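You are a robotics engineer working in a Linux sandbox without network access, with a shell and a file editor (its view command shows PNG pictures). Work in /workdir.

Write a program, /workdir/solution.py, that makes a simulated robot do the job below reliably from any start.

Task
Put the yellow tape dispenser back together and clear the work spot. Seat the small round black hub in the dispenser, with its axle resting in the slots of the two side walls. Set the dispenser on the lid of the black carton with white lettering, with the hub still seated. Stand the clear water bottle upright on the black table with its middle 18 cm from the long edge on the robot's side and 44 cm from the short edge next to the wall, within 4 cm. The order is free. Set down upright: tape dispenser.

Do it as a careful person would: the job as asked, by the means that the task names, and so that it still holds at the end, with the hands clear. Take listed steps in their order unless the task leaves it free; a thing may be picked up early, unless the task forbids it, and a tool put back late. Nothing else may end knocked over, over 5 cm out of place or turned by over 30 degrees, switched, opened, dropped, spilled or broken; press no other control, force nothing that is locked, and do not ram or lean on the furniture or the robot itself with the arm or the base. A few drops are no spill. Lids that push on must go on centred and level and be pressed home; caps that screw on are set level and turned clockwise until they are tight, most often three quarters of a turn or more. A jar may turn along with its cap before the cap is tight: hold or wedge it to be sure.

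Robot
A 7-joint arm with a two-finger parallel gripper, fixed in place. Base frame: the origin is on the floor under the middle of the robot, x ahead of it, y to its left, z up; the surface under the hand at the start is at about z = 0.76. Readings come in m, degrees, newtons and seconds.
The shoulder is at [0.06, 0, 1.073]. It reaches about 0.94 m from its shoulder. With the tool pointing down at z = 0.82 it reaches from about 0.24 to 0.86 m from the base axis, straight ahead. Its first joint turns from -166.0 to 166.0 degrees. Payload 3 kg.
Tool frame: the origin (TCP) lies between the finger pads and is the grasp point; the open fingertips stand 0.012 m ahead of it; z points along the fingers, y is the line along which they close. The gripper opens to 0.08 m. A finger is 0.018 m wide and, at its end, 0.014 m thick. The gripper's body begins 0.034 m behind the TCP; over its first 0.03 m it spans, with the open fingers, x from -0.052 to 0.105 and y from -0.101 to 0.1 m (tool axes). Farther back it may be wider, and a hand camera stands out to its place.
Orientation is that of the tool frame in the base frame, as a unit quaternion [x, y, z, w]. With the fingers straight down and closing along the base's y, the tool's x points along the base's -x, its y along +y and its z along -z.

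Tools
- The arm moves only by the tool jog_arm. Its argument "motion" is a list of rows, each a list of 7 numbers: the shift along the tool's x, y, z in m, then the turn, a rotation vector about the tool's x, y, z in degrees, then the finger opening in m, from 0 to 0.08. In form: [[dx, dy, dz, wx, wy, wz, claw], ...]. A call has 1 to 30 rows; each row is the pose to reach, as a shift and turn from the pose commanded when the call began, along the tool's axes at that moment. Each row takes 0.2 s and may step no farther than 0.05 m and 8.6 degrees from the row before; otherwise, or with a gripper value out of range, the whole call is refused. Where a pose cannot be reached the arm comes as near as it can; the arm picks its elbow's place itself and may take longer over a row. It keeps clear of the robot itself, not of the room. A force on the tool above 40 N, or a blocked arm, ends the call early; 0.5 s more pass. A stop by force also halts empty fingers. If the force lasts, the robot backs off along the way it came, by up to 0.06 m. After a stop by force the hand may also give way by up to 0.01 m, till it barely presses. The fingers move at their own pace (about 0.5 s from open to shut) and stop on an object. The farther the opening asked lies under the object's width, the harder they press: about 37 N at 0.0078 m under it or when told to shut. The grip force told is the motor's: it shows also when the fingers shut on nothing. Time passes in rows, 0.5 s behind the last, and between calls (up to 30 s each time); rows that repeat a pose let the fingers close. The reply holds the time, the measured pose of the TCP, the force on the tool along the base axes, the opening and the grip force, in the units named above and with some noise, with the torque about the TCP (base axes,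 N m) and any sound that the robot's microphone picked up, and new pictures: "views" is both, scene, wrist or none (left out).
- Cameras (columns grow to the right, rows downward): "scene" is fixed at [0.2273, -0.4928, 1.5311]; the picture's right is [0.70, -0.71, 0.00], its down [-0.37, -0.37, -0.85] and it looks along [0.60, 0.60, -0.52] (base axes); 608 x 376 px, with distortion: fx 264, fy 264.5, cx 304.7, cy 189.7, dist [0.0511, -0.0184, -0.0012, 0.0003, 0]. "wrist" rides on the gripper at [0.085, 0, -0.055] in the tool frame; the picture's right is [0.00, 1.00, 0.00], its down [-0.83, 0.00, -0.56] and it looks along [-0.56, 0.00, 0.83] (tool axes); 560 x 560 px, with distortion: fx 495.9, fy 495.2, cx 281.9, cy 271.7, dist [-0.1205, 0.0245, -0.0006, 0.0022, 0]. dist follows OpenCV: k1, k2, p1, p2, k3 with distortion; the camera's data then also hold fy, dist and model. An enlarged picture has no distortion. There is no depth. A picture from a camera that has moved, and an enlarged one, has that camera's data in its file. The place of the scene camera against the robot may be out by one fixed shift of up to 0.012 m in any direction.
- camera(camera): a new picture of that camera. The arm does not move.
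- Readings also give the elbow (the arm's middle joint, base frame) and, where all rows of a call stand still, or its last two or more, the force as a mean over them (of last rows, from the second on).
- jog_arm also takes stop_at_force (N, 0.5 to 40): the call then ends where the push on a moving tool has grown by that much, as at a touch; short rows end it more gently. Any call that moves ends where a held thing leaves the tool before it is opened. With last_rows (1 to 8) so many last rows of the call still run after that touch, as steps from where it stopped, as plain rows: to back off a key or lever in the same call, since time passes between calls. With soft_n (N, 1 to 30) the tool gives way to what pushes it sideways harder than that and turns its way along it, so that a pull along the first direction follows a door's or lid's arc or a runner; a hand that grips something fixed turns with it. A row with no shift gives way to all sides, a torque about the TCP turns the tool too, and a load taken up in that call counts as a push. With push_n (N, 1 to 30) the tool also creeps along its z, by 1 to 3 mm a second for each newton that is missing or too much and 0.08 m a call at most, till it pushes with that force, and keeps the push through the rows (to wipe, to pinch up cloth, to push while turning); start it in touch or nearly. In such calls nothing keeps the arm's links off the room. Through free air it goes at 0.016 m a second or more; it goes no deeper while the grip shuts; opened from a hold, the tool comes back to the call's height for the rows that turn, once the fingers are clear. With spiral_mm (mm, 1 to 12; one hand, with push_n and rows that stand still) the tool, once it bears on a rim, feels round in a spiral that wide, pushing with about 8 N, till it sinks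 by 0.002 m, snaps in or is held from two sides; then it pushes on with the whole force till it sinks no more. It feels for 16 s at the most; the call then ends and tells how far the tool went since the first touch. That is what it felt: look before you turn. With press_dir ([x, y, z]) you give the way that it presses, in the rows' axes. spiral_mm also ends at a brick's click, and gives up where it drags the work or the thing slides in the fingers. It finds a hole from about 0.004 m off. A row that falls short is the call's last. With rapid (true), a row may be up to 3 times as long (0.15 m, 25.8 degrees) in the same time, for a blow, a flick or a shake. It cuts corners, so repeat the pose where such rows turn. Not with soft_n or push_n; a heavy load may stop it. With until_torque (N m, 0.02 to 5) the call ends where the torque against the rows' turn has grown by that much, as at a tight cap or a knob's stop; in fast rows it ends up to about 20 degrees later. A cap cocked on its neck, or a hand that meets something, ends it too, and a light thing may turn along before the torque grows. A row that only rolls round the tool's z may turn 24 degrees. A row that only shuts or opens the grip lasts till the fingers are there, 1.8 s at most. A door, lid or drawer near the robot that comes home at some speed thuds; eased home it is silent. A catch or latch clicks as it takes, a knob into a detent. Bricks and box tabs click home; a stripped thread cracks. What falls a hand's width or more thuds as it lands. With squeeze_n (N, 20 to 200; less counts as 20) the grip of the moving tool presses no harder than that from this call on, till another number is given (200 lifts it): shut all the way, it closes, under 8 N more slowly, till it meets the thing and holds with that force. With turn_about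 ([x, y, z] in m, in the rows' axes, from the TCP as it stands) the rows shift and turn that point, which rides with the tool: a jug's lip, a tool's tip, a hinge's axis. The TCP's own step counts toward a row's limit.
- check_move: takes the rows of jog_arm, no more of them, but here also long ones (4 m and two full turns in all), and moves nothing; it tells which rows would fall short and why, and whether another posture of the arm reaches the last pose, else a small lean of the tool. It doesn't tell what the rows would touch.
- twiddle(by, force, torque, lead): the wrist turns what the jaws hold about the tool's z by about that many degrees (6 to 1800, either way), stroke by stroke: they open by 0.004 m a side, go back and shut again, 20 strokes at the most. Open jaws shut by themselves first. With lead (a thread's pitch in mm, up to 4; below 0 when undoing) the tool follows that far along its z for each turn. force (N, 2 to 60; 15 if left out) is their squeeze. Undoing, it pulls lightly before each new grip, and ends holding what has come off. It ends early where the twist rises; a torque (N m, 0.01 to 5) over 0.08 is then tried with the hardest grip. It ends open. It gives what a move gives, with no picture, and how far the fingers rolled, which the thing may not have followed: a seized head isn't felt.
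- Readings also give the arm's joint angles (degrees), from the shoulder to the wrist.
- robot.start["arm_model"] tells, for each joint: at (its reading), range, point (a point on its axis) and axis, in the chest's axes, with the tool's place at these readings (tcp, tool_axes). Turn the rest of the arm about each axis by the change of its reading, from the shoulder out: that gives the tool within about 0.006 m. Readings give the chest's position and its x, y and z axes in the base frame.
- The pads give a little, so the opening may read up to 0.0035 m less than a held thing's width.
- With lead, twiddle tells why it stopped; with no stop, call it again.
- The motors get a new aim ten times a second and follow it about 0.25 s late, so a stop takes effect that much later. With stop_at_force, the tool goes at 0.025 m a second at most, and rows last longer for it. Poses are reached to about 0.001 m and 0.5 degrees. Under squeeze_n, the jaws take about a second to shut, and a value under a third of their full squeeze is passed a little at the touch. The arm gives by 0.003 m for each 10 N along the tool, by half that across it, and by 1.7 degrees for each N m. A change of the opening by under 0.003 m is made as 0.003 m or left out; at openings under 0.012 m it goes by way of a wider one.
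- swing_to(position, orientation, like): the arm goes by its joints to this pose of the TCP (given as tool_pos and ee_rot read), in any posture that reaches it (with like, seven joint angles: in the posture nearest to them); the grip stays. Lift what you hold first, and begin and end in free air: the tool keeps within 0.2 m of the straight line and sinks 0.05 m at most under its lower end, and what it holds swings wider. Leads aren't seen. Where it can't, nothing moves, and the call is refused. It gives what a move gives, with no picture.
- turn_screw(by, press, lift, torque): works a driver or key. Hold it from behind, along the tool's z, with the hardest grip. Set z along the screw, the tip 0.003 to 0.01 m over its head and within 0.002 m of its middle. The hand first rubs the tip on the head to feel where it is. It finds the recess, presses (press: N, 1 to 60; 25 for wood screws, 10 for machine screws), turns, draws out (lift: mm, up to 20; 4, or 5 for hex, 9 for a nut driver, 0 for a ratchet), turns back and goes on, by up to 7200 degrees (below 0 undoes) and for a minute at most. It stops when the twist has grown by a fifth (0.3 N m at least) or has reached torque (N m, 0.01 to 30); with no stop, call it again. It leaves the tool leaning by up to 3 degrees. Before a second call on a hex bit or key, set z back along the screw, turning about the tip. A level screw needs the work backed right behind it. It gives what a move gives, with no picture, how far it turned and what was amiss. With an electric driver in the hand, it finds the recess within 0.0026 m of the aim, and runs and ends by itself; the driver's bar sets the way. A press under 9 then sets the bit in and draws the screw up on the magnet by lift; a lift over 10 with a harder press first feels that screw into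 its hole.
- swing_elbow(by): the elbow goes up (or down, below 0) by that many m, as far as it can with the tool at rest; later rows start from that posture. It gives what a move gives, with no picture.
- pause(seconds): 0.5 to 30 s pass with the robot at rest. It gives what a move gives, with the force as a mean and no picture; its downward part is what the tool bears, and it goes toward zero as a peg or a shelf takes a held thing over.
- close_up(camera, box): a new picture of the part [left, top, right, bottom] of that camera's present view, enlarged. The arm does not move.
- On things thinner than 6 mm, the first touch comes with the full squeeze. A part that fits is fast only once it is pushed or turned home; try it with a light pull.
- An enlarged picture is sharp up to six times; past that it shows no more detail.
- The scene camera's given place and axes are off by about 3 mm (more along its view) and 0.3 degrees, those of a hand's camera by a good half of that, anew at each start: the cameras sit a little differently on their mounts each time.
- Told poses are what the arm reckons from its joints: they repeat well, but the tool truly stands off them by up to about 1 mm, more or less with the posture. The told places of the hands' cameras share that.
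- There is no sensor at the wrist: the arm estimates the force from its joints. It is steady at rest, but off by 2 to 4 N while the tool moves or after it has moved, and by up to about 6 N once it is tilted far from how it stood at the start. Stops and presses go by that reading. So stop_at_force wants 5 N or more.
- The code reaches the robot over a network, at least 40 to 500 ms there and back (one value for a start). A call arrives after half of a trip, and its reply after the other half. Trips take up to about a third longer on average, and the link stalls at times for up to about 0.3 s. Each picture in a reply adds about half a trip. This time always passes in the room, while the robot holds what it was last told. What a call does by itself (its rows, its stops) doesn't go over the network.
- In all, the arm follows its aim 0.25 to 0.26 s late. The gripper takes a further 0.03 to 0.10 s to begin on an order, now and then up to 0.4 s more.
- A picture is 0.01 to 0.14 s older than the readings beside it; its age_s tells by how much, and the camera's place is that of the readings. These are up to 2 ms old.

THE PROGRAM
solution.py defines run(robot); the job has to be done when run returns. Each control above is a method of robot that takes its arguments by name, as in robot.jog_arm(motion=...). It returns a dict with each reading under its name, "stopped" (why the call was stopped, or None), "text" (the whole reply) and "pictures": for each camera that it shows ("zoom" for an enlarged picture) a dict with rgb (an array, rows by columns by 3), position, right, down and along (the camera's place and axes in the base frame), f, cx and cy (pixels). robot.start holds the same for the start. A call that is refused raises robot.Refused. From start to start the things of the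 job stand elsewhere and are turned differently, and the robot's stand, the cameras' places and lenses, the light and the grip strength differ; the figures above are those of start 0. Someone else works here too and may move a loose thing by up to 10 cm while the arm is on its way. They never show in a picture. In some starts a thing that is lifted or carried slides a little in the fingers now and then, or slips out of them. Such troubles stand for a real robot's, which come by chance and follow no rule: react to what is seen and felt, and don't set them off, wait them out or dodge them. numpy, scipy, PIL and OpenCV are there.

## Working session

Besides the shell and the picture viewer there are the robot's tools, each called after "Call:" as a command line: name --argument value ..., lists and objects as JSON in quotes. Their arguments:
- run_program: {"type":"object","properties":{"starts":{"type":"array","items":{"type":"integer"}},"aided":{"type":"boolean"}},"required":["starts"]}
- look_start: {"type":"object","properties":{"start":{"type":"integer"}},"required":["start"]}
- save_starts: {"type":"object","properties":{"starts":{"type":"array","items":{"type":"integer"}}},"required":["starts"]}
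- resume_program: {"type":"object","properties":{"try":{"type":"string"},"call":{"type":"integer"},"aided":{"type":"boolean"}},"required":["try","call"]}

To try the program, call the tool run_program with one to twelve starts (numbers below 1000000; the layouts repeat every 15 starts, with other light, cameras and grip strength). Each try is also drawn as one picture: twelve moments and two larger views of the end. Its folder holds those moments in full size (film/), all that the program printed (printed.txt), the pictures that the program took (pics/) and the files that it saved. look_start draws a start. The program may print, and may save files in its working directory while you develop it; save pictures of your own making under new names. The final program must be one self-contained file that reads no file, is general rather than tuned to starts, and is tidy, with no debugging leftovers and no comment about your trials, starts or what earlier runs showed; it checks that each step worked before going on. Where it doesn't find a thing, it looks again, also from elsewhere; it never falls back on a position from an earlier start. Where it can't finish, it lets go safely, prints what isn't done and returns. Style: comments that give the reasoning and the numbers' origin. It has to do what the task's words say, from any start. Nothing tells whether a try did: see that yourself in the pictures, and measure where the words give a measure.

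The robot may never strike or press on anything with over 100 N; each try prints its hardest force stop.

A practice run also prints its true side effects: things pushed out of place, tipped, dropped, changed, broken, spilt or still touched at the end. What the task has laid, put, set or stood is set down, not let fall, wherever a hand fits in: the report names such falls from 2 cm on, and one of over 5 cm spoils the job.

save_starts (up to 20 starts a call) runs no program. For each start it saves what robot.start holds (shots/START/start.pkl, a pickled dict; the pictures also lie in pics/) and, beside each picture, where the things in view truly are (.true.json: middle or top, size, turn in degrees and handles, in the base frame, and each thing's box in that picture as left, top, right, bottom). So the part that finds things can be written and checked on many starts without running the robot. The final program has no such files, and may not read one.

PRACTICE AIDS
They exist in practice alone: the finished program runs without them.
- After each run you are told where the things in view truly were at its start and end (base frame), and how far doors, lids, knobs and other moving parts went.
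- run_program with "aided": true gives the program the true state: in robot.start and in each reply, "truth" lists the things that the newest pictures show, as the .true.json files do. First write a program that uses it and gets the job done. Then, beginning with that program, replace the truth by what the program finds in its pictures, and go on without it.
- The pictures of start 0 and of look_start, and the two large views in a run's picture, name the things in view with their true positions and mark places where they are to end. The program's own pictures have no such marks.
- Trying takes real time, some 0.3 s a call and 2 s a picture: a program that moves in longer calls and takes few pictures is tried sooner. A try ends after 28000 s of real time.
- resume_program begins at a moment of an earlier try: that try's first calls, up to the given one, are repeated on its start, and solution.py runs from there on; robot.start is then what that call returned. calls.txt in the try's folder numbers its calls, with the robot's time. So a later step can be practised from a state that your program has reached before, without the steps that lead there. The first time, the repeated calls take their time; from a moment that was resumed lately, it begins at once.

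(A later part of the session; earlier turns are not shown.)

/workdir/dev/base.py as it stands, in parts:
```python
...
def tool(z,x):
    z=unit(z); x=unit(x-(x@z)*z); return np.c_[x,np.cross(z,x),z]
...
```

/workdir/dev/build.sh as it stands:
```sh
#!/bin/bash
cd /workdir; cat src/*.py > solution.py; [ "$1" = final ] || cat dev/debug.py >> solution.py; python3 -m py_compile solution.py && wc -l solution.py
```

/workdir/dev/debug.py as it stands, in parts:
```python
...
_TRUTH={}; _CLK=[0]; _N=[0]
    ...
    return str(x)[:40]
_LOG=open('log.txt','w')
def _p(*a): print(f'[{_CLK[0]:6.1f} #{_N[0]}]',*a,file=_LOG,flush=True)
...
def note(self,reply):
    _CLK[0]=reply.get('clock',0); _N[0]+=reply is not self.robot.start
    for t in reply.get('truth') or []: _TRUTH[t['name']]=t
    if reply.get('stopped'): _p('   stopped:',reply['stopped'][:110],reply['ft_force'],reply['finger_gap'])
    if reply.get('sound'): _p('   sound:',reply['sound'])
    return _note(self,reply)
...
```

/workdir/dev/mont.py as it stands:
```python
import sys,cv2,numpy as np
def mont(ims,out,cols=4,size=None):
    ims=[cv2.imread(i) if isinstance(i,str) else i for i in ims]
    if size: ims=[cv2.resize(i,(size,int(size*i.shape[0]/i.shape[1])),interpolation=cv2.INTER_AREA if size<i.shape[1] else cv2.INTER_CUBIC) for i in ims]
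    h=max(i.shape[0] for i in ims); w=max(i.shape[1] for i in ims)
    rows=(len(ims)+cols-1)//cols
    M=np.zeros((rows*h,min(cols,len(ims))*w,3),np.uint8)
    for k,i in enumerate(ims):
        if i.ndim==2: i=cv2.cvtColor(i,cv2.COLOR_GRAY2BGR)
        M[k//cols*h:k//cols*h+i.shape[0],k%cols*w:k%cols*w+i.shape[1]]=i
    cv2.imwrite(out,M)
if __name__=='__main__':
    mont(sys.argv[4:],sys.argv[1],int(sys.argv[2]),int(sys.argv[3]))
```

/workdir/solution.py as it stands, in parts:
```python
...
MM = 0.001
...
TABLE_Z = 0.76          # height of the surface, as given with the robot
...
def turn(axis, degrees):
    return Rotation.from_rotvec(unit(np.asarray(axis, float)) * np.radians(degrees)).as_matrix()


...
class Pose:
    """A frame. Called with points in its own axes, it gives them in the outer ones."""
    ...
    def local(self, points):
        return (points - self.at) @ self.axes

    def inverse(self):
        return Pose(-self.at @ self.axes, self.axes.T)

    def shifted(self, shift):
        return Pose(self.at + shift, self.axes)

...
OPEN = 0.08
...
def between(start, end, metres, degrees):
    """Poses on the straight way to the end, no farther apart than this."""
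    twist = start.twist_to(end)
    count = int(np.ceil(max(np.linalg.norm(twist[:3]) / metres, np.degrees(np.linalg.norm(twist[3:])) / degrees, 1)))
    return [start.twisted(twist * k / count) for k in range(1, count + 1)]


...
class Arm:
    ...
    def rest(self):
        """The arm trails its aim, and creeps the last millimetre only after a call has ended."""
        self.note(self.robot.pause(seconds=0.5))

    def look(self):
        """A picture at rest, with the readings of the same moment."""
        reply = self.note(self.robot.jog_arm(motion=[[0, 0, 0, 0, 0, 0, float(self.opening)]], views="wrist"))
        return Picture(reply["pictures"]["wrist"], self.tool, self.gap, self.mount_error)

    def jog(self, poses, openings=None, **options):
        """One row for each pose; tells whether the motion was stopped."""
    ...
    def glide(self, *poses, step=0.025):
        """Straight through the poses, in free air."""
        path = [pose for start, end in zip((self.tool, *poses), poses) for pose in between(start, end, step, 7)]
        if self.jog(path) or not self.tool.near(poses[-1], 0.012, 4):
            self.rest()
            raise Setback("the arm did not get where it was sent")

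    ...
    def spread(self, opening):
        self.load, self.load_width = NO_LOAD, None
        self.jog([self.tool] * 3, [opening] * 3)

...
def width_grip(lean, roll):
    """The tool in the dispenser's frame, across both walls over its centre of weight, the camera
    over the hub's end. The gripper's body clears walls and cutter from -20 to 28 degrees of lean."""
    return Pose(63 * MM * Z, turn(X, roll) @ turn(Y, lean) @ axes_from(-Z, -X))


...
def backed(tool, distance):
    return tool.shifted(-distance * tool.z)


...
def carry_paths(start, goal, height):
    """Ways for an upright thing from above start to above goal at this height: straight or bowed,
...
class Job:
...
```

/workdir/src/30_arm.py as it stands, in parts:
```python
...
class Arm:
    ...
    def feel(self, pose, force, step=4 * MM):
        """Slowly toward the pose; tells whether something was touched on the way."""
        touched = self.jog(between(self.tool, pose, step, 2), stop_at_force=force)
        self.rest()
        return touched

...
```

```bash
cd /workdir; cut -c1-200 runs/016_start36/log.txt | grep -v '^  ' | head -40; echo; cut -c1-200 runs/016_start34/log.txt | grep -v '^  '| head; cut -c1-200 runs/016_start32/log.txt
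```

```text
[   0.0 #0] > survey
[  29.1 #20]   find_lid [ 714.6  442.7 1040.1] az0.9 zt0.0@-26 | true [0.719, 0.448, 1.034] 90.0 None  shares[0.22, 0.92, 0.12, 0.92, 0.41, 0.63]
[  29.1 #20]   survey None  
[  29.1 #20] > calibrate
[  34.2 #23]   find_hub [ 566.2 -164.2  781.3] az0.0 zt12.5@33 | true [0.565, -0.165, 0.781] 120.0 13  shares[0.93, 0.93, 0.92]
[  47.7 #31]   calibrate None   shares[0.82, 0.99, 0.94, 0.95, 0.95, 0.97]
[  54.9 #34]   find_dispenser [872.  135.2 760.5] az90.6 zt0.0@-165 | true [0.873, 0.135, 0.811] -180.0 0  shares[0.95, 0.43, 0.23, 0.27, 0.32]
[  59.2 #37]   find_hub [ 564.4 -164.7  781.1] az0.1 zt13.1@30 | true [0.565, -0.165, 0.781] 120.0 13  shares[0.92, 0.93, 0.92]
[  59.2 #37] > bring_to_work_spot
[  66.1 #42]   refit Dispenser [872.5 135.3 760.4] az90.6 zt0.0@173 shares[0.92]
[  68.0 #44]   refit Dispenser [871.9 135.9 760.5] az90.4 zt0.0@28 shares[1.0]
[  73.5 #48]   feel False  | q[ 10  70  -1  45   0  57 -80] gap 0.0799 F[-0.5  1.3 -1.8] z 0.8238
[  73.5 #48]   approach [871.9 135.2 760.5] az90.4 zt0.0@28  
[  76.6 #50]   clasp None  | q[ 10  70  -1  45   0  58 -80] gap 0.0644 F[ 0.2  3.6 -1.6] z 0.8241
[  90.5 #56]    stopped: stopped in row 3: the force on the tool changed by as much as was asked; the commanded pose now lies on the ro [-1.1, 1.2, -5.8] 0.0587
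[  91.6 #57]   feel True  | q[ -45   21    2  129   13   32 -193] gap 0.0587 F[ 0.   0.7 -1.4] z 0.8419
[  91.6 #57] !! SETBACK the load did not come to rest at the height where it should
[  91.6 #57] > recover
[  92.6 #58]    stopped: stopped in row 1: the held thing left the tool; the commanded pose is now the measured one [-5.6, -1.7, -0.5] 0.0137
[  92.6 #58] !! SETBACK what was held has slipped out of the fingers
[  92.6 #58] Traceback (most recent call last):
<run_path>.Setback: the load did not come to rest at the height where it should

During handling of the above exception, another exception occurred:

Traceback (most recent call last):
<run_path>.Setback: what was held has slipped out of the fingers

[  92.6 #58] end mount [ 0.1  -1.22  2.16] [-0.02  0.02 -0.01] goal [0.4   0.105 0.76 ]

[   0.0 #0] > survey
[  50.6 #30] !! SETBACK the carton's lid is not recognised shares[0.15, 0.98, 0.27, 0.97, 0.36, 0.48]
[  50.6 #30] > recover
[  56.2 #34] !! SETBACK the arm did not get where it was sent
[  56.2 #34] Traceback (most recent call last):
<run_path>.Setback: the carton's lid is not recognised

During handling of the above exception, another exception occurred:

Traceback (most recent call last):
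[   0.0 #0] > survey
[  29.3 #21]   find_lid [ 718.5  445.  1035.2] az1.0 zt0.0@-49 | true [0.719, 0.448, 1.034] 90.0 None  shares[0.12, 0.93, 0.1, 0.92, 0.51, 0.66]
[  29.3 #21]   survey None  
[  29.3 #21] > calibrate
[  34.0 #24]   find_hub [ 565.2 -164.2  781. ] az-0.7 zt14.8@27 | true [0.565, -0.165, 0.781] 120.0 13  shares[0.95, 0.94, 0.95]
[  47.2 #32]   calibrate None   shares[0.93, 0.67, 0.93, 0.95, 0.95, 0.96]
[  54.3 #35]   find_dispenser [948.2 -48.9 759.8] az-96.3 zt0.0@147 | true [0.948, -0.049, 0.811] -7.0 0  shares[0.95, 0.95, 0.48, 0.46, 0.24]
[  57.1 #37]   find_hub [ 565.6 -164.   781.1] az0.1 zt13.0@30 | true [0.565, -0.165, 0.781] 120.0 13  shares[0.96, 0.95, 0.96]
[  57.1 #37] > bring_to_work_spot
[  63.9 #42]   refit Dispenser [948.5 -49.  759.9] az-96.4 zt0.0@93 shares[0.97]
[  65.9 #44]   refit Dispenser [948.3 -49.4 760. ] az-96.5 zt0.0@-132 shares[0.95]
[  71.7 #48]   feel False  | q[ -3  70   1  51  -5  34 -83] gap 0.045 F[-1.3  0.9  1.7] z 0.8293
[  71.7 #48]   approach [948.3 -48.9 760. ] az-96.5 zt0.0@-132  
[  74.6 #49]    stopped: stopped in row 8: the held thing left the tool; the commanded pose is now the measured one [-0.9, 1.0, 0.9] 0.0149
[  77.4 #51]   clasp None  | q[ -4  60   2  67  -5  28 -83] gap 0.0146 F[-1.5  0.7  0.2] z 0.8353
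[  88.8 #56]    stopped: stopped in row 9: the force on the tool changed by as much as was asked; the commanded pose now lies on the ro [0.5, -1.5, -4.3] 0.0139
[  89.8 #57]   feel True  | q[-16  24 -23 128  17  31  -9] gap 0.0139 F[ 0.9 -1.9 -4.5] z 0.8374
[  93.7 #60]   bring_to_work_spot None  
[  96.0 #62]   find_dispenser [ 461.7 -361.6  760.1] az137.9 zt0.0@172 | true [0.462, -0.363, 0.811] -132.0 0  shares[0.98, 0.68, 0.19, 0.15, 0.15]
[  99.9 #64]   find_hub [ 565.5 -164.2  781.2] az-1.3 zt13.0@28 | true [0.565, -0.165, 0.781] 120.0 13  shares[0.96, 0.96, 0.96]
[  99.9 #64] > seat_hub
[ 117.5 #80]   feel False  | q[-35  48   6  95  30  83  41] gap 0.0799 F[-0.2 -2.9  1.5] z 0.7850 shares[0.98, 0.96]
[ 117.5 #80]   approach [ 565.5 -164.3  781.4] az-1.3 zt12.8@29  
[ 120.7 #82]   clasp None  | q[-35  48   6  95  30  83  41] gap 0.0736 F[-0.8 -3.1  2.2] z 0.7850
[ 130.1 #87]   hub_in_hand [-1.9 -0.4  6. ] az90.3 zt121.7@0   shares[0.97, 0.97, 0.97]
[ 130.1 #87]   refit Dispenser [ 462.  -362.9  760. ] az137.9 zt0.0@-48 shares[0.93]
[ 132.8 #89]   hub_in_hand [-1.7 -0.5  5.6] az90.2 zt121.9@0   shares[0.96, 0.96, 0.96]
[ 132.8 #89]   refit Dispenser [ 462.1 -362.8  760. ] az137.7 zt0.0@-72 shares[0.99]
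[ 132.8 #89]   aim_at_slots [ 483.5 -388.3  836.4] az-131.9 zt148.1@48 | true [0.462, -0.363, 0.811] -132.0 0  shares[0.94]
[ 144.6 #97]    stopped: stopped in row 24: the force on the tool changed by as much as was asked; the commanded pose now lies on the r [-0.8, 0.9, 1.3] 0.0736
[ 145.7 #98]   feel True  | q[ -59   29   10  117   38   46 -128] gap 0.0736 F[-0.4  1.1  1. ] z 0.8392
[ 149.3 #101]   seat_hub None  
[ 154.5 #104]   find_dispenser [ 461.6 -362.4  760.3] az137.3 zt0.0@143 | true [0.461, -0.363, 0.811] -133.0 0  shares[0.98, 0.61, 0.75]
[ 158.2 #106]   hub_is_seated True | true [0.486, -0.386, 0.833] -43.0 90  shares[0.86, 0.91]
[ 158.2 #106] > bring_to_lid
[ 164.5 #109]   find_lid [ 714.8  443.5 1038.2] az1.2 zt0.0@-29 | true [0.719, 0.448, 1.034] 90.0 None  shares[0.43, 0.15, 0.61]
[ 173.2 #114]   refit Dispenser [ 461.  -362.   760.8] az137.3 zt0.0@135 shares[0.99]
[ 174.9 #116]   refit Dispenser [ 466.3 -367.   760.7] az137.3 zt0.0@138 shares[1.0]
[ 184.1 #124]   feel False  | q[ -39   25   -4  143   -6  -16 -174] gap 0.0799 F[-1.8  1.2  1.2] z 0.8237
[ 184.1 #124]   approach [ 461.4 -362.6  760.7] az137.3 zt0.0@138  
[ 187.1 #126]   clasp None  | q[ -39   25   -5  143   -6  -17 -174] gap 0.0639 F[0.4 2.5 3.3] z 0.8239
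[ 205.7 #132]    stopped: stopped in row 12: the force on the tool changed by as much as was asked; the commanded pose now lies on the r [-1.5, 0.4, -3.6] 0.0635
[ 206.7 #133]   feel True  | q[   9   40   42   73  -50   60 -122] gap 0.0635 F[-2.2  0.6 -5. ] z 1.0992
[ 210.5 #136]   bring_to_lid None  
[ 215.7 #139]   find_dispenser [ 714.1  443.3 1035.3] az-178.9 zt0.0@-60 | true [0.715, 0.443, 1.085] -89.0 0  shares[0.86, 0.43, 0.09, 0.07, 0.15]
[ 218.4 #141]   hub_is_seated True | true [0.748, 0.444, 1.107] 1.0 90  shares[0.85, 0.93]
[ 221.0 #143]   find_bottle [722.2 261.3 992. ] az-0.0 zt0.0@168 | true [0.722, 0.261, 0.878] 38.0 0  shares[1.0]
[ 221.0 #143] > stand_bottle
[ 227.4 #147]   refit Bottle [721.6 261.1 991.8] az-0.0 zt0.0@103 shares[1.0]
[ 229.1 #149]   refit Bottle [722.  261.2 991.5] az-0.0 zt0.0@-115 shares[1.0]
[ 239.0 #158]   feel False  | q[ 8 30  9 94 37 54 83] gap 0.0796 F[-0.7 -1.5  0.3] z 0.9897
[ 239.0 #158]   approach [722.  261.2 991.5] az-0.0 zt0.0@-115  
[ 243.4 #160]   clasp None  | q[ 8 30  9 94 38 53 83] gap 0.0302 F[-0.5 -1.   0. ] z 0.9899
[ 253.0 #165]    stopped: stopped in row 9: the force on the tool changed by as much as was asked; the commanded pose now lies on the ro [-0.3, -1.7, -0.1] 0.0302
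[ 254.1 #166]   feel True  | q[ -1 -17   4 150  34  69  44] gap 0.0302 F[-0.3 -1.7 -0.3] z 0.9899
[ 258.5 #169]   stand_bottle None  
[ 261.1 #171]   find_bottle [401.7 106.  992. ] az0.0 zt0.0@130 | true [0.401, 0.105, 0.878] 69.0 0  shares[1.0]
[ 261.1 #171] end mount [ 2.29 -0.8  -3.88] [-0.15  0.08 -0.07] goal [0.4   0.106 0.76 ]
```

View /workdir/runs/016_start36/film.png

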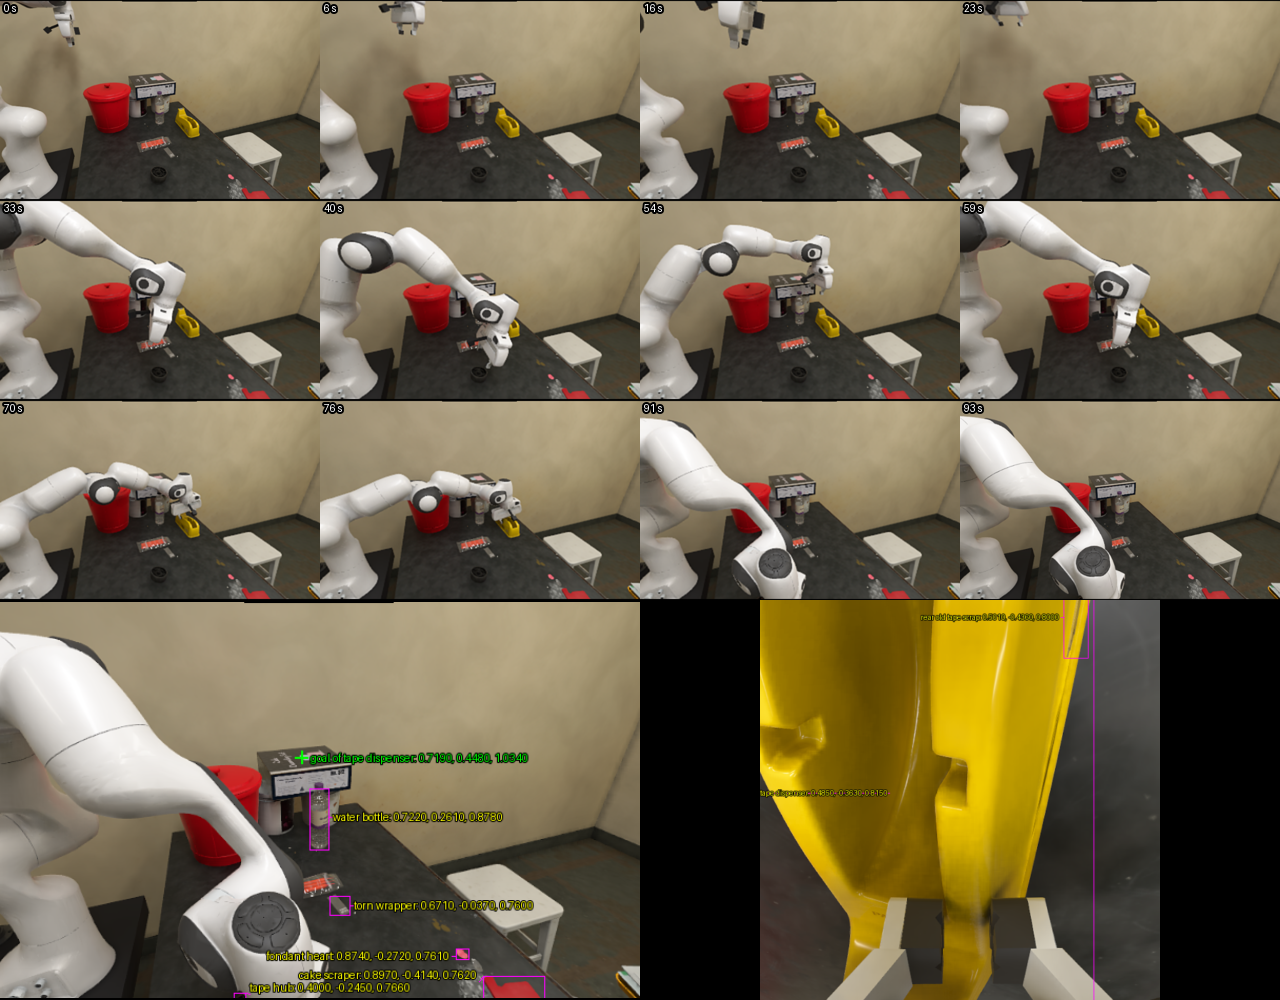

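```bash
cd /workdir && ls runs/016_start36 runs/016_start36/film; sed -n 46,60p runs/016_start36/calls.txt | cut -c1-260; python3 dev/mont.py /tmp/m.png 2 700 runs/016_start36/film/*09*.png runs/016_start36/film/*10*.png runs/016_start36/film/*11*.png  $(ls runs/016_start36/pics/*wrist.png | tail -1)
```

```text
runs/016_start36:
calls.txt
film
film.png
log.txt
pics
printed.txt
solution.py

runs/016_start36/film:
00_0s.png
01_6s.png
02_16s.png
03_23s.png
04_33s.png
05_40s.png
06_54s.png
07_59s.png
08_70s.png
09_76s.png
10_91s.png
11_93s.png
46 69.9 s pause
47 72.5 s jog_arm
48 73.5 s pause
49 75.5 s jog_arm
50 76.6 s pause
51 78.7 s jog_arm
52 85.3 s jog_arm
53 86.7 s jog_arm
54 88.3 s jog_arm
55 89.4 s pause
56 90.5 s jog_arm
57 91.6 s pause
58 92.6 s jog_arm
```

```bash
cd /workdir && python3 - <<'E'
p='dev/debug.py'; s=open(p).read()
s=s.replace("""    if reply.get('stopped'):""","""    print(f"{_N[0]} {_CLK[0]:.1f} p{reply['tool_pos']} r{reply['ee_rot']} q{np.round(reply['joint angles']).astype(int).tolist()} gap {reply['finger_gap']} {reply['grasp_force']} F{reply['ft_force']} T{reply['ft_torque']}",file=_TR,flush=True)
    if reply.get('stopped'):""",1)
s=s.replace("_LOG=open('log.txt','w')","_LOG=open('log.txt','w'); _TR=open('trace.txt','w')")
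open(p,'w').write(s)
E
cat src/*.py > solution.py; cat dev/debug.py >> solution.py; cat >> solution.py <<'E'
def run(robot):
    job=Job(robot); arm=job.arm; arm.opening=0.0
    t0=arm.tool; start=Pose([.8719,.1352,.7605],turn(Z,90.4)); grip=start.inverse()@t0
    goal=Pose([.4617,-.3616,.76],turn(Z,138))
    path=[t0.shifted(0.05*Z)]+[p@grip for p in next(carry_paths(start,goal,0.83))]
    rows=[pose for a,b in zip([t0]+path,path) for pose in between(a,b,0.025,7)]
    def show():
        arm.look(); d=_TRUTH.get('tape dispenser'); h=_TRUTH.get('tape hub')
        print(_N[0],_CLK[0],arm.tool.at.round(3),arm.gap,arm.force,d and ((grip(arm.tool.local(np.array(d['centre'])))*1000).round(),d['yaw'],d['tilt']),h and h['centre'])
    show()
    for k in range(0,len(rows),4):
        arm.jog(rows[k:k+4]); show()
E
```

```text
(no output)
```

Call:
resume_program --try "016_start36" --call 50 --aided true

```text
start 36: the program ran to its end; ended at 100 s after 21 calls; force stops 0; side effects: tape dispenser was let fall 4 cm into its place; picture: runs/017_start36/film.png
truly, at the start (base frame, m): tape hub middle [0.565, -0.165, 0.781], turned 120.0 degrees; dispenser hub seat top [0.873, 0.102, 0.796], turned -180.0 degrees; tape dispenser middle [0.873, 0.135, 0.811], turned -180.0 degrees; carton top top [0.719, 0.448, 1.034], turned 90.0 degrees; water bottle middle [0.722, 0.261, 0.878], turned 38.0 degrees; black work table top [0.61, -0.287, 0.76], turned 90.0 degrees; bucket lid middle [0.406, 0.353, 1.038], turned 90.0 degrees
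truly, at the end (base frame, m): tape hub middle [0.394, -0.254, 0.766], turned 119.0 degrees; tape dispenser middle [0.615, -0.218, 0.811], turned -155.0 degrees; carton top top [0.719, 0.448, 1.034], turned 90.0 degrees; water bottle middle [0.722, 0.261, 0.878], turned 38.0 degrees; black work table top [0.61, -0.287, 0.76], turned 90.0 degrees; rear old tape scrap middle [0.609, -0.291, 0.79], turned 115.0 degrees; torn wrapper middle [0.671, -0.037, 0.76], its own corners [[0.691, -0.073, 0.76], [0.679, 0.004, 0.76], [0.651, 0.0, 0.761], [0.663, -0.077, 0.76]], 100% lying open; fondant heart middle [0.874, -0.272, 0.761], turned -175.0 degrees
truly, parts that move: carton lid turns from 0 (shut) to 115 (open) degrees: -0 at the start, -0 to -0 on the way, -0 at the end
1 77.4 [0.872 0.135 0.824] 0.0644 [ 0.2  3.7 -1.6] (array([ 1., -2., 51.]), -179.0, 0) [0.565, -0.165, 0.781]
3 80.1 [0.871 0.135 0.893] 0.0619 [-0.4  0.1 -8.2] (array([-5., -2., 41.]), 179.0, 39) [0.565, -0.165, 0.781]
5 82.6 [0.822 0.075 0.893] 0.0619 [ 0.   1.8 -8.6] (array([-6., -3., 41.]), -175.0, 39) [0.565, -0.165, 0.781]
7 84.8 [0.772 0.014 0.894] 0.0619 [-1.4 -1.6 -9.9] (array([-6., -3., 41.]), -169.0, 39) [0.565, -0.165, 0.781]
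9 87.1 [ 0.722 -0.045  0.894] 0.0619 [ 0.7 -0.6 -9.2] (array([-6., -3., 41.]), -164.0, 39) [0.565, -0.165, 0.781]
11 89.3 [ 0.673 -0.106  0.893] 0.0619 [-2.1  0.9 -8.3] (array([-5., -2., 40.]), -158.0, 39) [0.565, -0.165, 0.781]
13 91.8 [ 0.623 -0.166  0.894] 0.0619 [-0.1  1.6 -8.8] (array([-6., -3., 41.]), -152.0, 39) [0.551, -0.178, 0.766]
15 94.0 [ 0.576 -0.222  0.893] 0.0 [-0.4  0.9 -0.3] (array([-18., -34., -19.]), -155.0, 0) [0.389, -0.25, 0.766]
17 96.2 [ 0.523 -0.287  0.893] 0.0 [0.3 2.4 0.5] (array([  -8., -114.,  -19.]), -155.0, 0) [0.391, -0.251, 0.766]
19 98.4 [ 0.474 -0.346  0.894] 0.0 [-1.1  0.9  0.6] (array([ -14., -190.,  -18.]), -155.0, 0) [0.393, -0.253, 0.766]
21 100.0 [ 0.461 -0.362  0.893] 0.0 [-1.3  2.2 -0.5] (array([ -18., -209.,  -19.]), -155.0, 0) [0.394, -0.254, 0.766]
```

```bash
cd /workdir && cut -c1-220 runs/017_start36/trace.txt | head -8; P=runs/017_start36/pics; ls $P | grep wrist.png | head -4; python3 dev/mont.py /tmp/m.png 3 500 $(ls $P/*wrist.png | head -3); grep -h -A3 "clasp" runs/016_start3{1,3,5}/log.txt | cut -c1-160 | grep -v refit
```

```text
0 76.6 p[0.8715, 0.1354, 0.824] r[0.707, -0.704, 0.049, -0.045] q[10, 70, -1, 45, 0, 58, -80] gap 0.0644 25.6 F[0.2, 3.6, -1.6] T[0.09, 0.35, -0.05]
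1 77.4 p[0.8715, 0.1354, 0.824] r[0.707, -0.704, 0.049, -0.045] q[10, 70, -1, 45, 0, 58, -80] gap 0.0644 25.7 F[0.2, 3.7, -1.6] T[0.06, 0.37, -0.04]
2 79.3 p[0.8711, 0.1353, 0.8928] r[0.707, -0.704, 0.051, -0.048] q[10, 63, -1, 48, -1, 61, -80] gap 0.0619 24.2 F[-0.4, 0.1, -8.1] T[0.06, 0.11, -0.06]
3 80.1 p[0.8711, 0.1353, 0.8926] r[0.707, -0.704, 0.051, -0.048] q[10, 63, -1, 48, -1, 61, -80] gap 0.0619 23.7 F[-0.4, 0.1, -8.2] T[0.09, 0.1, -0.04]
4 81.8 p[0.8223, 0.0751, 0.8935] r[0.741, -0.668, 0.048, -0.048] q[5, 46, 1, 77, -1, 49, -90] gap 0.0619 24.0 F[0.0, 1.8, -8.5] T[0.06, 0.23, 0.11]
5 82.6 p[0.8223, 0.0754, 0.8933] r[0.741, -0.668, 0.047, -0.047] q[5, 46, 1, 77, -1, 49, -90] gap 0.0619 23.7 F[0.0, 1.8, -8.6] T[0.08, 0.24, 0.13]
6 84.0 p[0.7716, 0.0142, 0.8936] r[0.774, -0.629, 0.044, -0.048] q[-1, 36, 2, 95, -1, 41, -101] gap 0.0619 24.6 F[-1.7, -1.1, -10.1] T[0.18, 0.05, 0.03]
7 84.8 p[0.772, 0.0141, 0.8936] r[0.774, -0.629, 0.044, -0.048] q[-1, 36, 2, 95, -1, 41, -101] gap 0.0619 23.8 F[-1.4, -1.6, -9.9] T[0.21, 0.08, 0.04]
065_wrist.png
067_wrist.png
070_wrist.png
072_wrist.png
[  89.3 #57]   clasp None  | q[   7   64    0   54    0   62 -179] gap 0.0634 F[-0.1 -1.4 -0.1] z 0.8228
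[ 101.6 #62]    stopped: stopped in row 10: the force on the tool changed by as much as was asked; the commanded pose now lies on the r [-0.8, -0.1, -4.7] 0.062
[ 102.7 #63]   feel True  | q[ -20   28  -14  120   12   33 -189] gap 0.0628 F[ 0.2  0.  -8.2] z 0.8245
[ 106.4 #66]   bring_to_work_spot None  
--
[ 137.5 #89]   clasp None  | q[  11   28  -13  135 -109   43  -33] gap 0.0738 F[ 0.8  1.  -2.2] z 0.7862
[ 145.6 #94]   hub_in_hand [-0.4 -0.7  8.1] az90.6 zt122.0@1   shares[0.96, 0.96, 0.96]
[ 148.3 #96]   hub_in_hand [-0.3 -0.8  8.1] az90.6 zt122.0@1   shares[0.98, 0.98, 0.98]
--
[ 203.9 #134]   clasp None  | q[ -33   28   -4  136  -13  -12 -168] gap 0.0637 F[-0.6  0.1 -2.7] z 0.8230
[ 222.5 #140]    stopped: stopped in row 10: the force on the tool changed by as much as was asked; the commanded pose now lies on the r [1.5, -0.3, -5.0] 0.063
[ 223.6 #141]   feel True  | q[  17   49   43   58  -55   67 -121] gap 0.0637 F[ 1.  -0.6 -5.4] z 1.0968
[ 228.3 #144]   bring_to_lid None  
--
[ 259.5 #165]   clasp None  | q[17 36  5 80 19 63 88] gap 0.0304 F[-0.1 -0.2  0.2] z 0.9892
[ 269.5 #170]    stopped: stopped in row 9: the force on the tool changed by as much as was asked; the commanded pose now lies on the ro [0.3, -0.4, 0.3] 0.0304
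[ 270.6 #171]   feel True  | q[ 12 -21   4 154  26  55  60] gap 0.0304 F[ 0.2 -0.6 -0.5] z 0.9897
[ 274.7 #174]   stand_bottle None  
--
[  86.3 #57]   clasp None  | q[-47  63   1  58  -6  45 -74] gap 0.0141 F[-1.  -0.7  1. ] z 0.8356
[ 100.1 #62]    stopped: stopped in row 9: the force on the tool changed by as much as was asked; the commanded pose now lies on the ro [-0.6, -0.3, -8.2] 0.013
[ 101.2 #63]   feel True  | q[-58  24 -21 128  16  31  -9] gap 0.0137 F[-0.4  0.5 -7.6] z 0.8355
[ 105.7 #66]   bring_to_work_spot None  
--
[ 133.5 #88]   clasp None  | q[-82  31  18 129  84  34  37] gap 0.0741 F[0.8 0.2 0. ] z 0.7855
[ 143.5 #93]   hub_in_hand [-2.   0.3  5.3] az89.7 zt121.2@-0   shares[0.98, 0.98, 0.98]
[ 146.3 #95]   hub_in_hand [-2.1  0.6  5.1] az89.6 zt121.2@-0   shares[0.98, 0.98, 0.81]
--
[ 397.7 #246]   clasp None  | q[-34  36  11  84  34  53 -90] gap 0.0304 F[ 1.   0.6 -0.9] z 0.9901
[ 407.6 #251]    stopped: stopped in row 9: the force on the tool changed by as much as was asked; the commanded pose now lies on the ro [-0.6, 1.2, 0.5] 0.0304
[ 408.7 #252]   feel True  | q[ -42  -18    9  152   46   58 -123] gap 0.0304 F[-0.5  1.2 -0.3] z 0.9903
[ 412.9 #255]   stand_bottle None  
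--
[ 122.4 #65]   clasp None  | q[-28  31  14 128  66  46  42] gap 0.0736 F[-1.3 -0.6 -0.2] z 0.7850
[ 130.2 #69]   hub_in_hand [-0.7 -0.1  5.4] az89.8 zt121.7@-0   shares[0.97, 0.97, 0.97]
[ 133.7 #71]   hub_in_hand [-0.5  0.1  6.7] az90.0 zt119.8@-0   shares[0.97, 0.97, 0.97]
```

View /tmp/m.png

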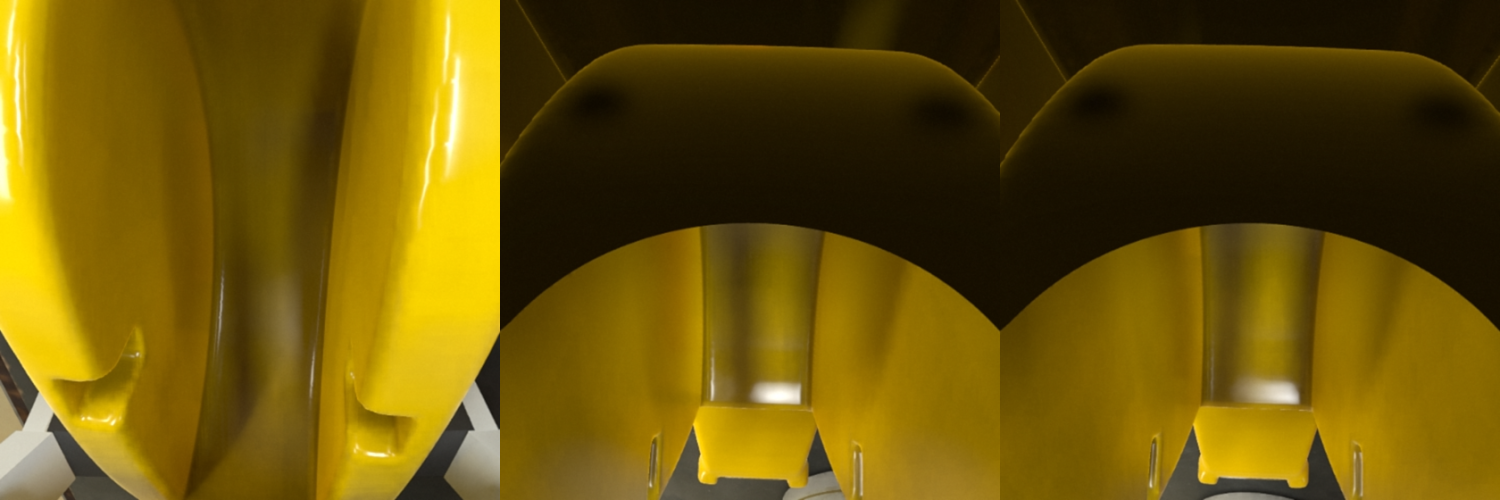

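```bash
cd /workdir && cat > dev/mk.sh <<'E'
#!/bin/bash
# dev/mk.sh < snippet : debug build plus an own run()
cd /workdir; cat src/*.py dev/debug.py - > solution.py; python3 -m py_compile solution.py
E
chmod +x dev/mk.sh; dev/mk.sh <<'E'
import pickle
def tp(name='tape dispenser'):
    d=_TRUTH[name]; return Pose([*d['centre'][:2],TABLE_Z],turn(Z,d['yaw']-90))
def run(robot):
    job=Job(robot); arm=job.arm; arm.mount_error=np.r_[1e-4,-1.22e-3,2.16e-3,0,0,0]
    start=Pose([.8719,.1352,.7605],turn(Z,90.4)); n=[0]
    def test(pose,u,z,lean,roll,goal=None):
        grip=Pose([u*MM,0,z*MM],width_grip(lean,roll).axes); tool=pose@grip
        arm.glide(backed(tool,.05)); arm.glide(tool,step=.012); arm.rest(); arm.jog([tool]*5,[0]*5,squeeze_n=200); g0=arm.gap
        arm.glide(tool.shifted(.05*Z),step=.012); arm.glide(tool.shifted(.04*Z)); arm.glide(tool.shifted(.07*Z),step=.03)
        r=arm.note(robot.jog_arm(motion=[[0]*7],views='wrist')); d=_TRUTH['tape dispenser']
        pickle.dump(dict(pic=r['pictures']['wrist'],p=arm.tool.at,R=arm.tool.axes,grip=(grip.at,grip.axes),truth=d,gap=arm.gap),open(f'g{n[0]}.pkl','wb')); n[0]+=1
        print((u,z,lean,roll),g0,arm.gap,r['grasp_force'],(grip(arm.tool.local(np.array(d['centre'])))*1000).round(),d['tilt'],flush=True)
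        if goal:
            arm.glide(*[p@grip for p in next(carry_paths(pose,goal,0.9))]); tool=goal@grip
        arm.glide(tool.shifted(.01*Z),step=.015); arm.jog(between(arm.tool,tool,.004,3)); arm.spread(OPEN); arm.glide(backed(arm.tool,.05),step=.015); arm.look(); return tp()
    pose=test(start,12,62,0,-8 if (start@width_grip(0,-8)).z[0]>0 else 8,Pose([.62,-.33,.76],turn(Z,125)))
    for a in [(u,63,l,r) for l,r,us in ((0,0,(0,5,10,15,20,25)),(0,8,(5,10,15,20)),(28,0,(-8,-4,0,4)),(15,0,(-4,0,4,8,12)),(-20,0,(0,5,10,15,20))) for u in us]:
        pose=test(pose,*a)
E
```

```text
(no output)
```

Call:
resume_program --try "016_start36" --call 44 --aided true

```text
start 36: the program crashed; ended at 306 s after 186 calls; force stops 1, the hardest at 40 N; side effects: dispenser is still touched; picture: runs/018_start36/film.png
truly, at the start (base frame, m): tape hub middle [0.565, -0.165, 0.781], turned 120.0 degrees; dispenser hub seat top [0.873, 0.102, 0.796], turned -180.0 degrees; tape dispenser middle [0.873, 0.135, 0.811], turned -180.0 degrees; carton top top [0.719, 0.448, 1.034], turned 90.0 degrees; water bottle middle [0.722, 0.261, 0.878], turned 38.0 degrees; black work table top [0.61, -0.287, 0.76], turned 90.0 degrees; bucket lid middle [0.406, 0.353, 1.038], turned 90.0 degrees
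truly, at the end (base frame, m): tape hub middle [0.565, -0.165, 0.781], turned 120.0 degrees; dispenser hub seat top [0.62, -0.379, 0.796], turned -147.0 degrees; tape dispenser middle [0.602, -0.351, 0.811], turned -147.0 degrees; carton top top [0.719, 0.448, 1.034], turned 90.0 degrees; water bottle middle [0.722, 0.261, 0.878], turned 38.0 degrees; fondant heart middle [0.874, -0.272, 0.761], turned -175.0 degrees; cake scraper middle [0.897, -0.414, 0.762], turned 90.0 degrees
truly, parts that move: carton lid turns from 0 (shut) to 115 (open) degrees: -0 at the start, -0 to -0 on the way, -0 at the end
(12, 62, 0, -8) 0.0644 0.0619 25.8 [-0. -3. 47.] 18
(0, 63, 0, 0) 0.0637 0.063 24.3 [-4. -0. 43.] 38
(5, 63, 0, 0) 0.0637 0.0634 24.7 [-1.  0. 48.] 28
(10, 63, 0, 0) 0.0637 0.0634 25.4 [-0. -0. 51.] 33
(15, 63, 0, 0) 0.0634 0.0634 26.0 [-0.  0. 51.] 0
(20, 63, 0, 0) 0.0634 0.0634 26.0 [-1.  0. 51.] 1
(25, 63, 0, 0) 0.0634 0.063 24.8 [ 0.  0. 46.] 8
(5, 63, 0, 8) 0.0641 0.0619 25.5 [-3.  2. 45.] 29
(10, 63, 0, 8) 0.0637 0.0619 21.2 [-1.  3. 46.] 20
(15, 63, 0, 8) 0.0637 0.0619 21.6 [-1.  2. 46.] 7
(20, 63, 0, 8) 0.0637 0.0619 25.7 [-1.  2. 46.] 6
(-8, 63, 28, 0) 0.0644 0.0637 23.6 [-1.  0. 45.] 21
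(-4, 63, 28, 0) 0.0644 0.0644 26.2 [ 1.  0. 49.] 21
(0, 63, 28, 0) 0.0644 0.0644 25.3 [ 1.  0. 51.] 19
Traceback (most recent call last):
  File "solution.py", line 1488, in run
    pose=test(pose,*a)
  File "solution.py", line 1478, in test
    arm.glide(backed(tool,.05)); arm.glide(tool,step=.012); arm.rest(); arm.jog([tool]*5,[0]*5,squeeze_n=200); g0=arm.gap
                                 ~~~~~~~~~^^^^^^^^^^^^^^^^
  File "solution.py", line 752, in glide
    raise Setback("the arm did not get where it was sent")
<run_path>.Setback: the arm did not get where it was sent
```

```bash
cd /workdir && dev/mk.sh <<'E'
import pickle
def tp(name='tape dispenser'):
    d=_TRUTH[name]; return Pose([*d['centre'][:2],TABLE_Z],turn(Z,d['yaw']-90))
def run(robot):
    job=Job(robot); arm=job.arm; arm.mount_error=np.r_[1e-4,-1.22e-3,2.16e-3,0,0,0]
    start=Pose([.8719,.1352,.7605],turn(Z,90.4)); n=[0]
    def test(pose,u,z,lean,roll,v=0,goal=None):
        grip=Pose([u*MM,v*MM,z*MM],width_grip(lean,roll).axes); tool=pose@grip; op=.036 if v else OPEN
        arm.spread(op); arm.glide(backed(tool,.05)); arm.glide(backed(tool,.02),step=.012); t=arm.feel(tool,9); miss=((arm.tool.at-tool.at)*1000).round(1)
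        arm.jog([arm.tool]*5,[0]*5,squeeze_n=200); g0=arm.gap
        arm.glide(tool.shifted(.05*Z),step=.012); arm.glide(tool.shifted(.07*Z),step=.03)
        r=arm.note(robot.jog_arm(motion=[[0]*7],views='wrist')); d=_TRUTH['tape dispenser']
        pickle.dump(dict(pic=r['pictures']['wrist'],p=arm.tool.at,R=arm.tool.axes,grip=(grip.at,grip.axes),truth=d,gap=arm.gap),open(f'g{n[0]}.pkl','wb')); n[0]+=1
        print((u,z,lean,roll,v),t,miss,g0,arm.gap,r['grasp_force'],(grip(arm.tool.local(np.array(d['centre'])))*1000).round(),d['tilt'],flush=True)
        if goal:
            arm.glide(*[p@grip for p in next(carry_paths(pose,goal,0.9))]); tool=goal@grip
        arm.glide(tool.shifted(.015*Z),step=.015); arm.feel(tool,20); arm.spread(op); arm.glide(backed(arm.tool,.05),step=.015); arm.look(); return tp()
    pose=test(start,15,62,0,-8,0,Pose([.62,-.33,.76],turn(Z,125)))
    for a in [(9,63,8,0),(13,63,8,0),(17,63,8,0),(13,58,8,0),(13,58,8,4),(13,58,8,8),(10,63,15,0),(4,63,20,0),(7,63,20,0),(9,63,20,0),(16,63,-20,0),(20,63,-20,0),(18,60,-10,0),
              (-3,72,0,0,22),(4,72,0,0,22),(10,72,0,0,22),(-3,66,0,0,22),(4,66,0,0,22),(10,66,0,0,22),(4,66,12,0,22),(4,66,-12,0,22)]:
        pose=test(pose,*a)
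E
```

```text
(no output)
```

Call:
resume_program --try "016_start36" --call 44 --aided true

```text
start 36: the program ran to its end; ended at 496 s after 331 calls; force stops 0; side effects: none; picture: runs/019_start36/film.png
truly, at the start (base frame, m): tape hub middle [0.565, -0.165, 0.781], turned 120.0 degrees; dispenser hub seat top [0.873, 0.102, 0.796], turned -180.0 degrees; tape dispenser middle [0.873, 0.135, 0.811], turned -180.0 degrees; carton top top [0.719, 0.448, 1.034], turned 90.0 degrees; water bottle middle [0.722, 0.261, 0.878], turned 38.0 degrees; black work table top [0.61, -0.287, 0.76], turned 90.0 degrees; bucket lid middle [0.406, 0.353, 1.038], turned 90.0 degrees
truly, at the end (base frame, m): tape hub middle [0.565, -0.165, 0.781], turned 120.0 degrees; dispenser hub seat top [0.66, -0.345, 0.796], turned -146.0 degrees; tape dispenser middle [0.642, -0.318, 0.811], turned -146.0 degrees; carton top top [0.719, 0.448, 1.034], turned 90.0 degrees; water bottle middle [0.722, 0.261, 0.878], turned 38.0 degrees; black work table top [0.61, -0.287, 0.76], turned 90.0 degrees; fondant heart middle [0.874, -0.272, 0.761], turned -175.0 degrees; cake scraper middle [0.897, -0.414, 0.762], turned 90.0 degrees; torn wrapper middle [0.671, -0.037, 0.76], its own corners [[0.691, -0.073, 0.76], [0.679, 0.004, 0.76], [0.651, 0.0, 0.761], [0.663, -0.077, 0.76]], 100% lying open; birthday candle pack middle [0.617, 0.058, 0.769], turned 90.0 degrees
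truly, parts that move: carton lid turns from 0 (shut) to 115 (open) degrees: -0 at the start, -0 to -0 on the way, -0 at the end
(15, 62, 0, -8, 0) True [ 5.6  2.6 21. ] 0.0133 0.0133 26.4 [ -3. -25.  33.] 3
(9, 63, 8, 0, 0) False [-0.8  0.3 -0.2] 0.0634 0.0634 26.0 [-1.  0. 50.] 0
(13, 63, 8, 0, 0) False [-0.3  1.   0. ] 0.0634 0.0634 25.4 [-2. -0. 51.] 0
(17, 63, 8, 0, 0) False [-0.3 -0.8 -0.6] 0.0634 0.0634 25.4 [ 0. -0. 49.] 6
(13, 58, 8, 0, 0) False [-0.2  0.1  0.3] 0.0652 0.0648 25.9 [-1. -0. 48.] 7
(13, 58, 8, 4, 0) False [ 0.1 -0.5 -0. ] 0.0652 0.0652 26.0 [ 1.  1. 51.] 1
(13, 58, 8, 8, 0) False [-0.1  0.1  0.5] 0.0655 0.0634 25.6 [-0.  2. 43.] 11
(10, 63, 15, 0, 0) False [ 0.2  0.2 -0.3] 0.0637 0.0637 25.6 [ 0. -0. 50.] 4
(4, 63, 20, 0, 0) False [0.6 0.6 0.2] 0.0641 0.0641 25.5 [ 0.  0. 50.] 0
(7, 63, 20, 0, 0) False [-0.6 -0.1  0.1] 0.0641 0.0641 26.3 [-1.  0. 51.] 0
(9, 63, 20, 0, 0) False [-0.1 -0.1  0.1] 0.0641 0.0641 25.6 [-0. -1. 50.] 0
(16, 63, -20, 0, 0) False [-0.2 -0.1 -0.6] 0.0641 0.0641 25.8 [-0.  0. 51.] 0
(20, 63, -20, 0, 0) False [0.1 0.1 0.6] 0.0637 0.0637 25.6 [-0. -0. 50.] 3
(18, 60, -10, 0, 0) False [-0.   0.5 -0.3] 0.0644 0.0644 26.0 [-1. -0. 51.] 0
(-3, 72, 0, 0, 22) False [-0.5 -0.4 -0.3] 0.0144 0.0144 26.2 [-0. -2. 51.] 0
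(4, 72, 0, 0, 22) False [-0.2  0.2  0.2] 0.0144 0.0144 26.2 [-0. -2. 51.] 0
(10, 72, 0, 0, 22) False [ 0.1 -0.1  0.4] 0.0144 0.0144 26.2 [ 0. -1. 50.] 1
(-3, 66, 0, 0, 22) False [-0.4 -0.   0.7] 0.0151 0.0151 26.6 [-4. -2. 46.] 22
(4, 66, 0, 0, 22) False [-0.  -0.1  0.5] 0.0151 0.0151 25.8 [-0. -1. 50.] 0
(10, 66, 0, 0, 22) False [ 0.2  0.2 -0. ] 0.0151 0.0151 25.9 [ 0. -2. 51.] 1
(4, 66, 12, 0, 22) False [-0.3 -0.4  0.1] 0.0151 0.0151 25.9 [ 0. -2. 51.] 0
(4, 66, -12, 0, 22) False [-0.  -1.7  1. ] 0.0155 0.0155 26.0 [ 1. -2. 51.] 1
```

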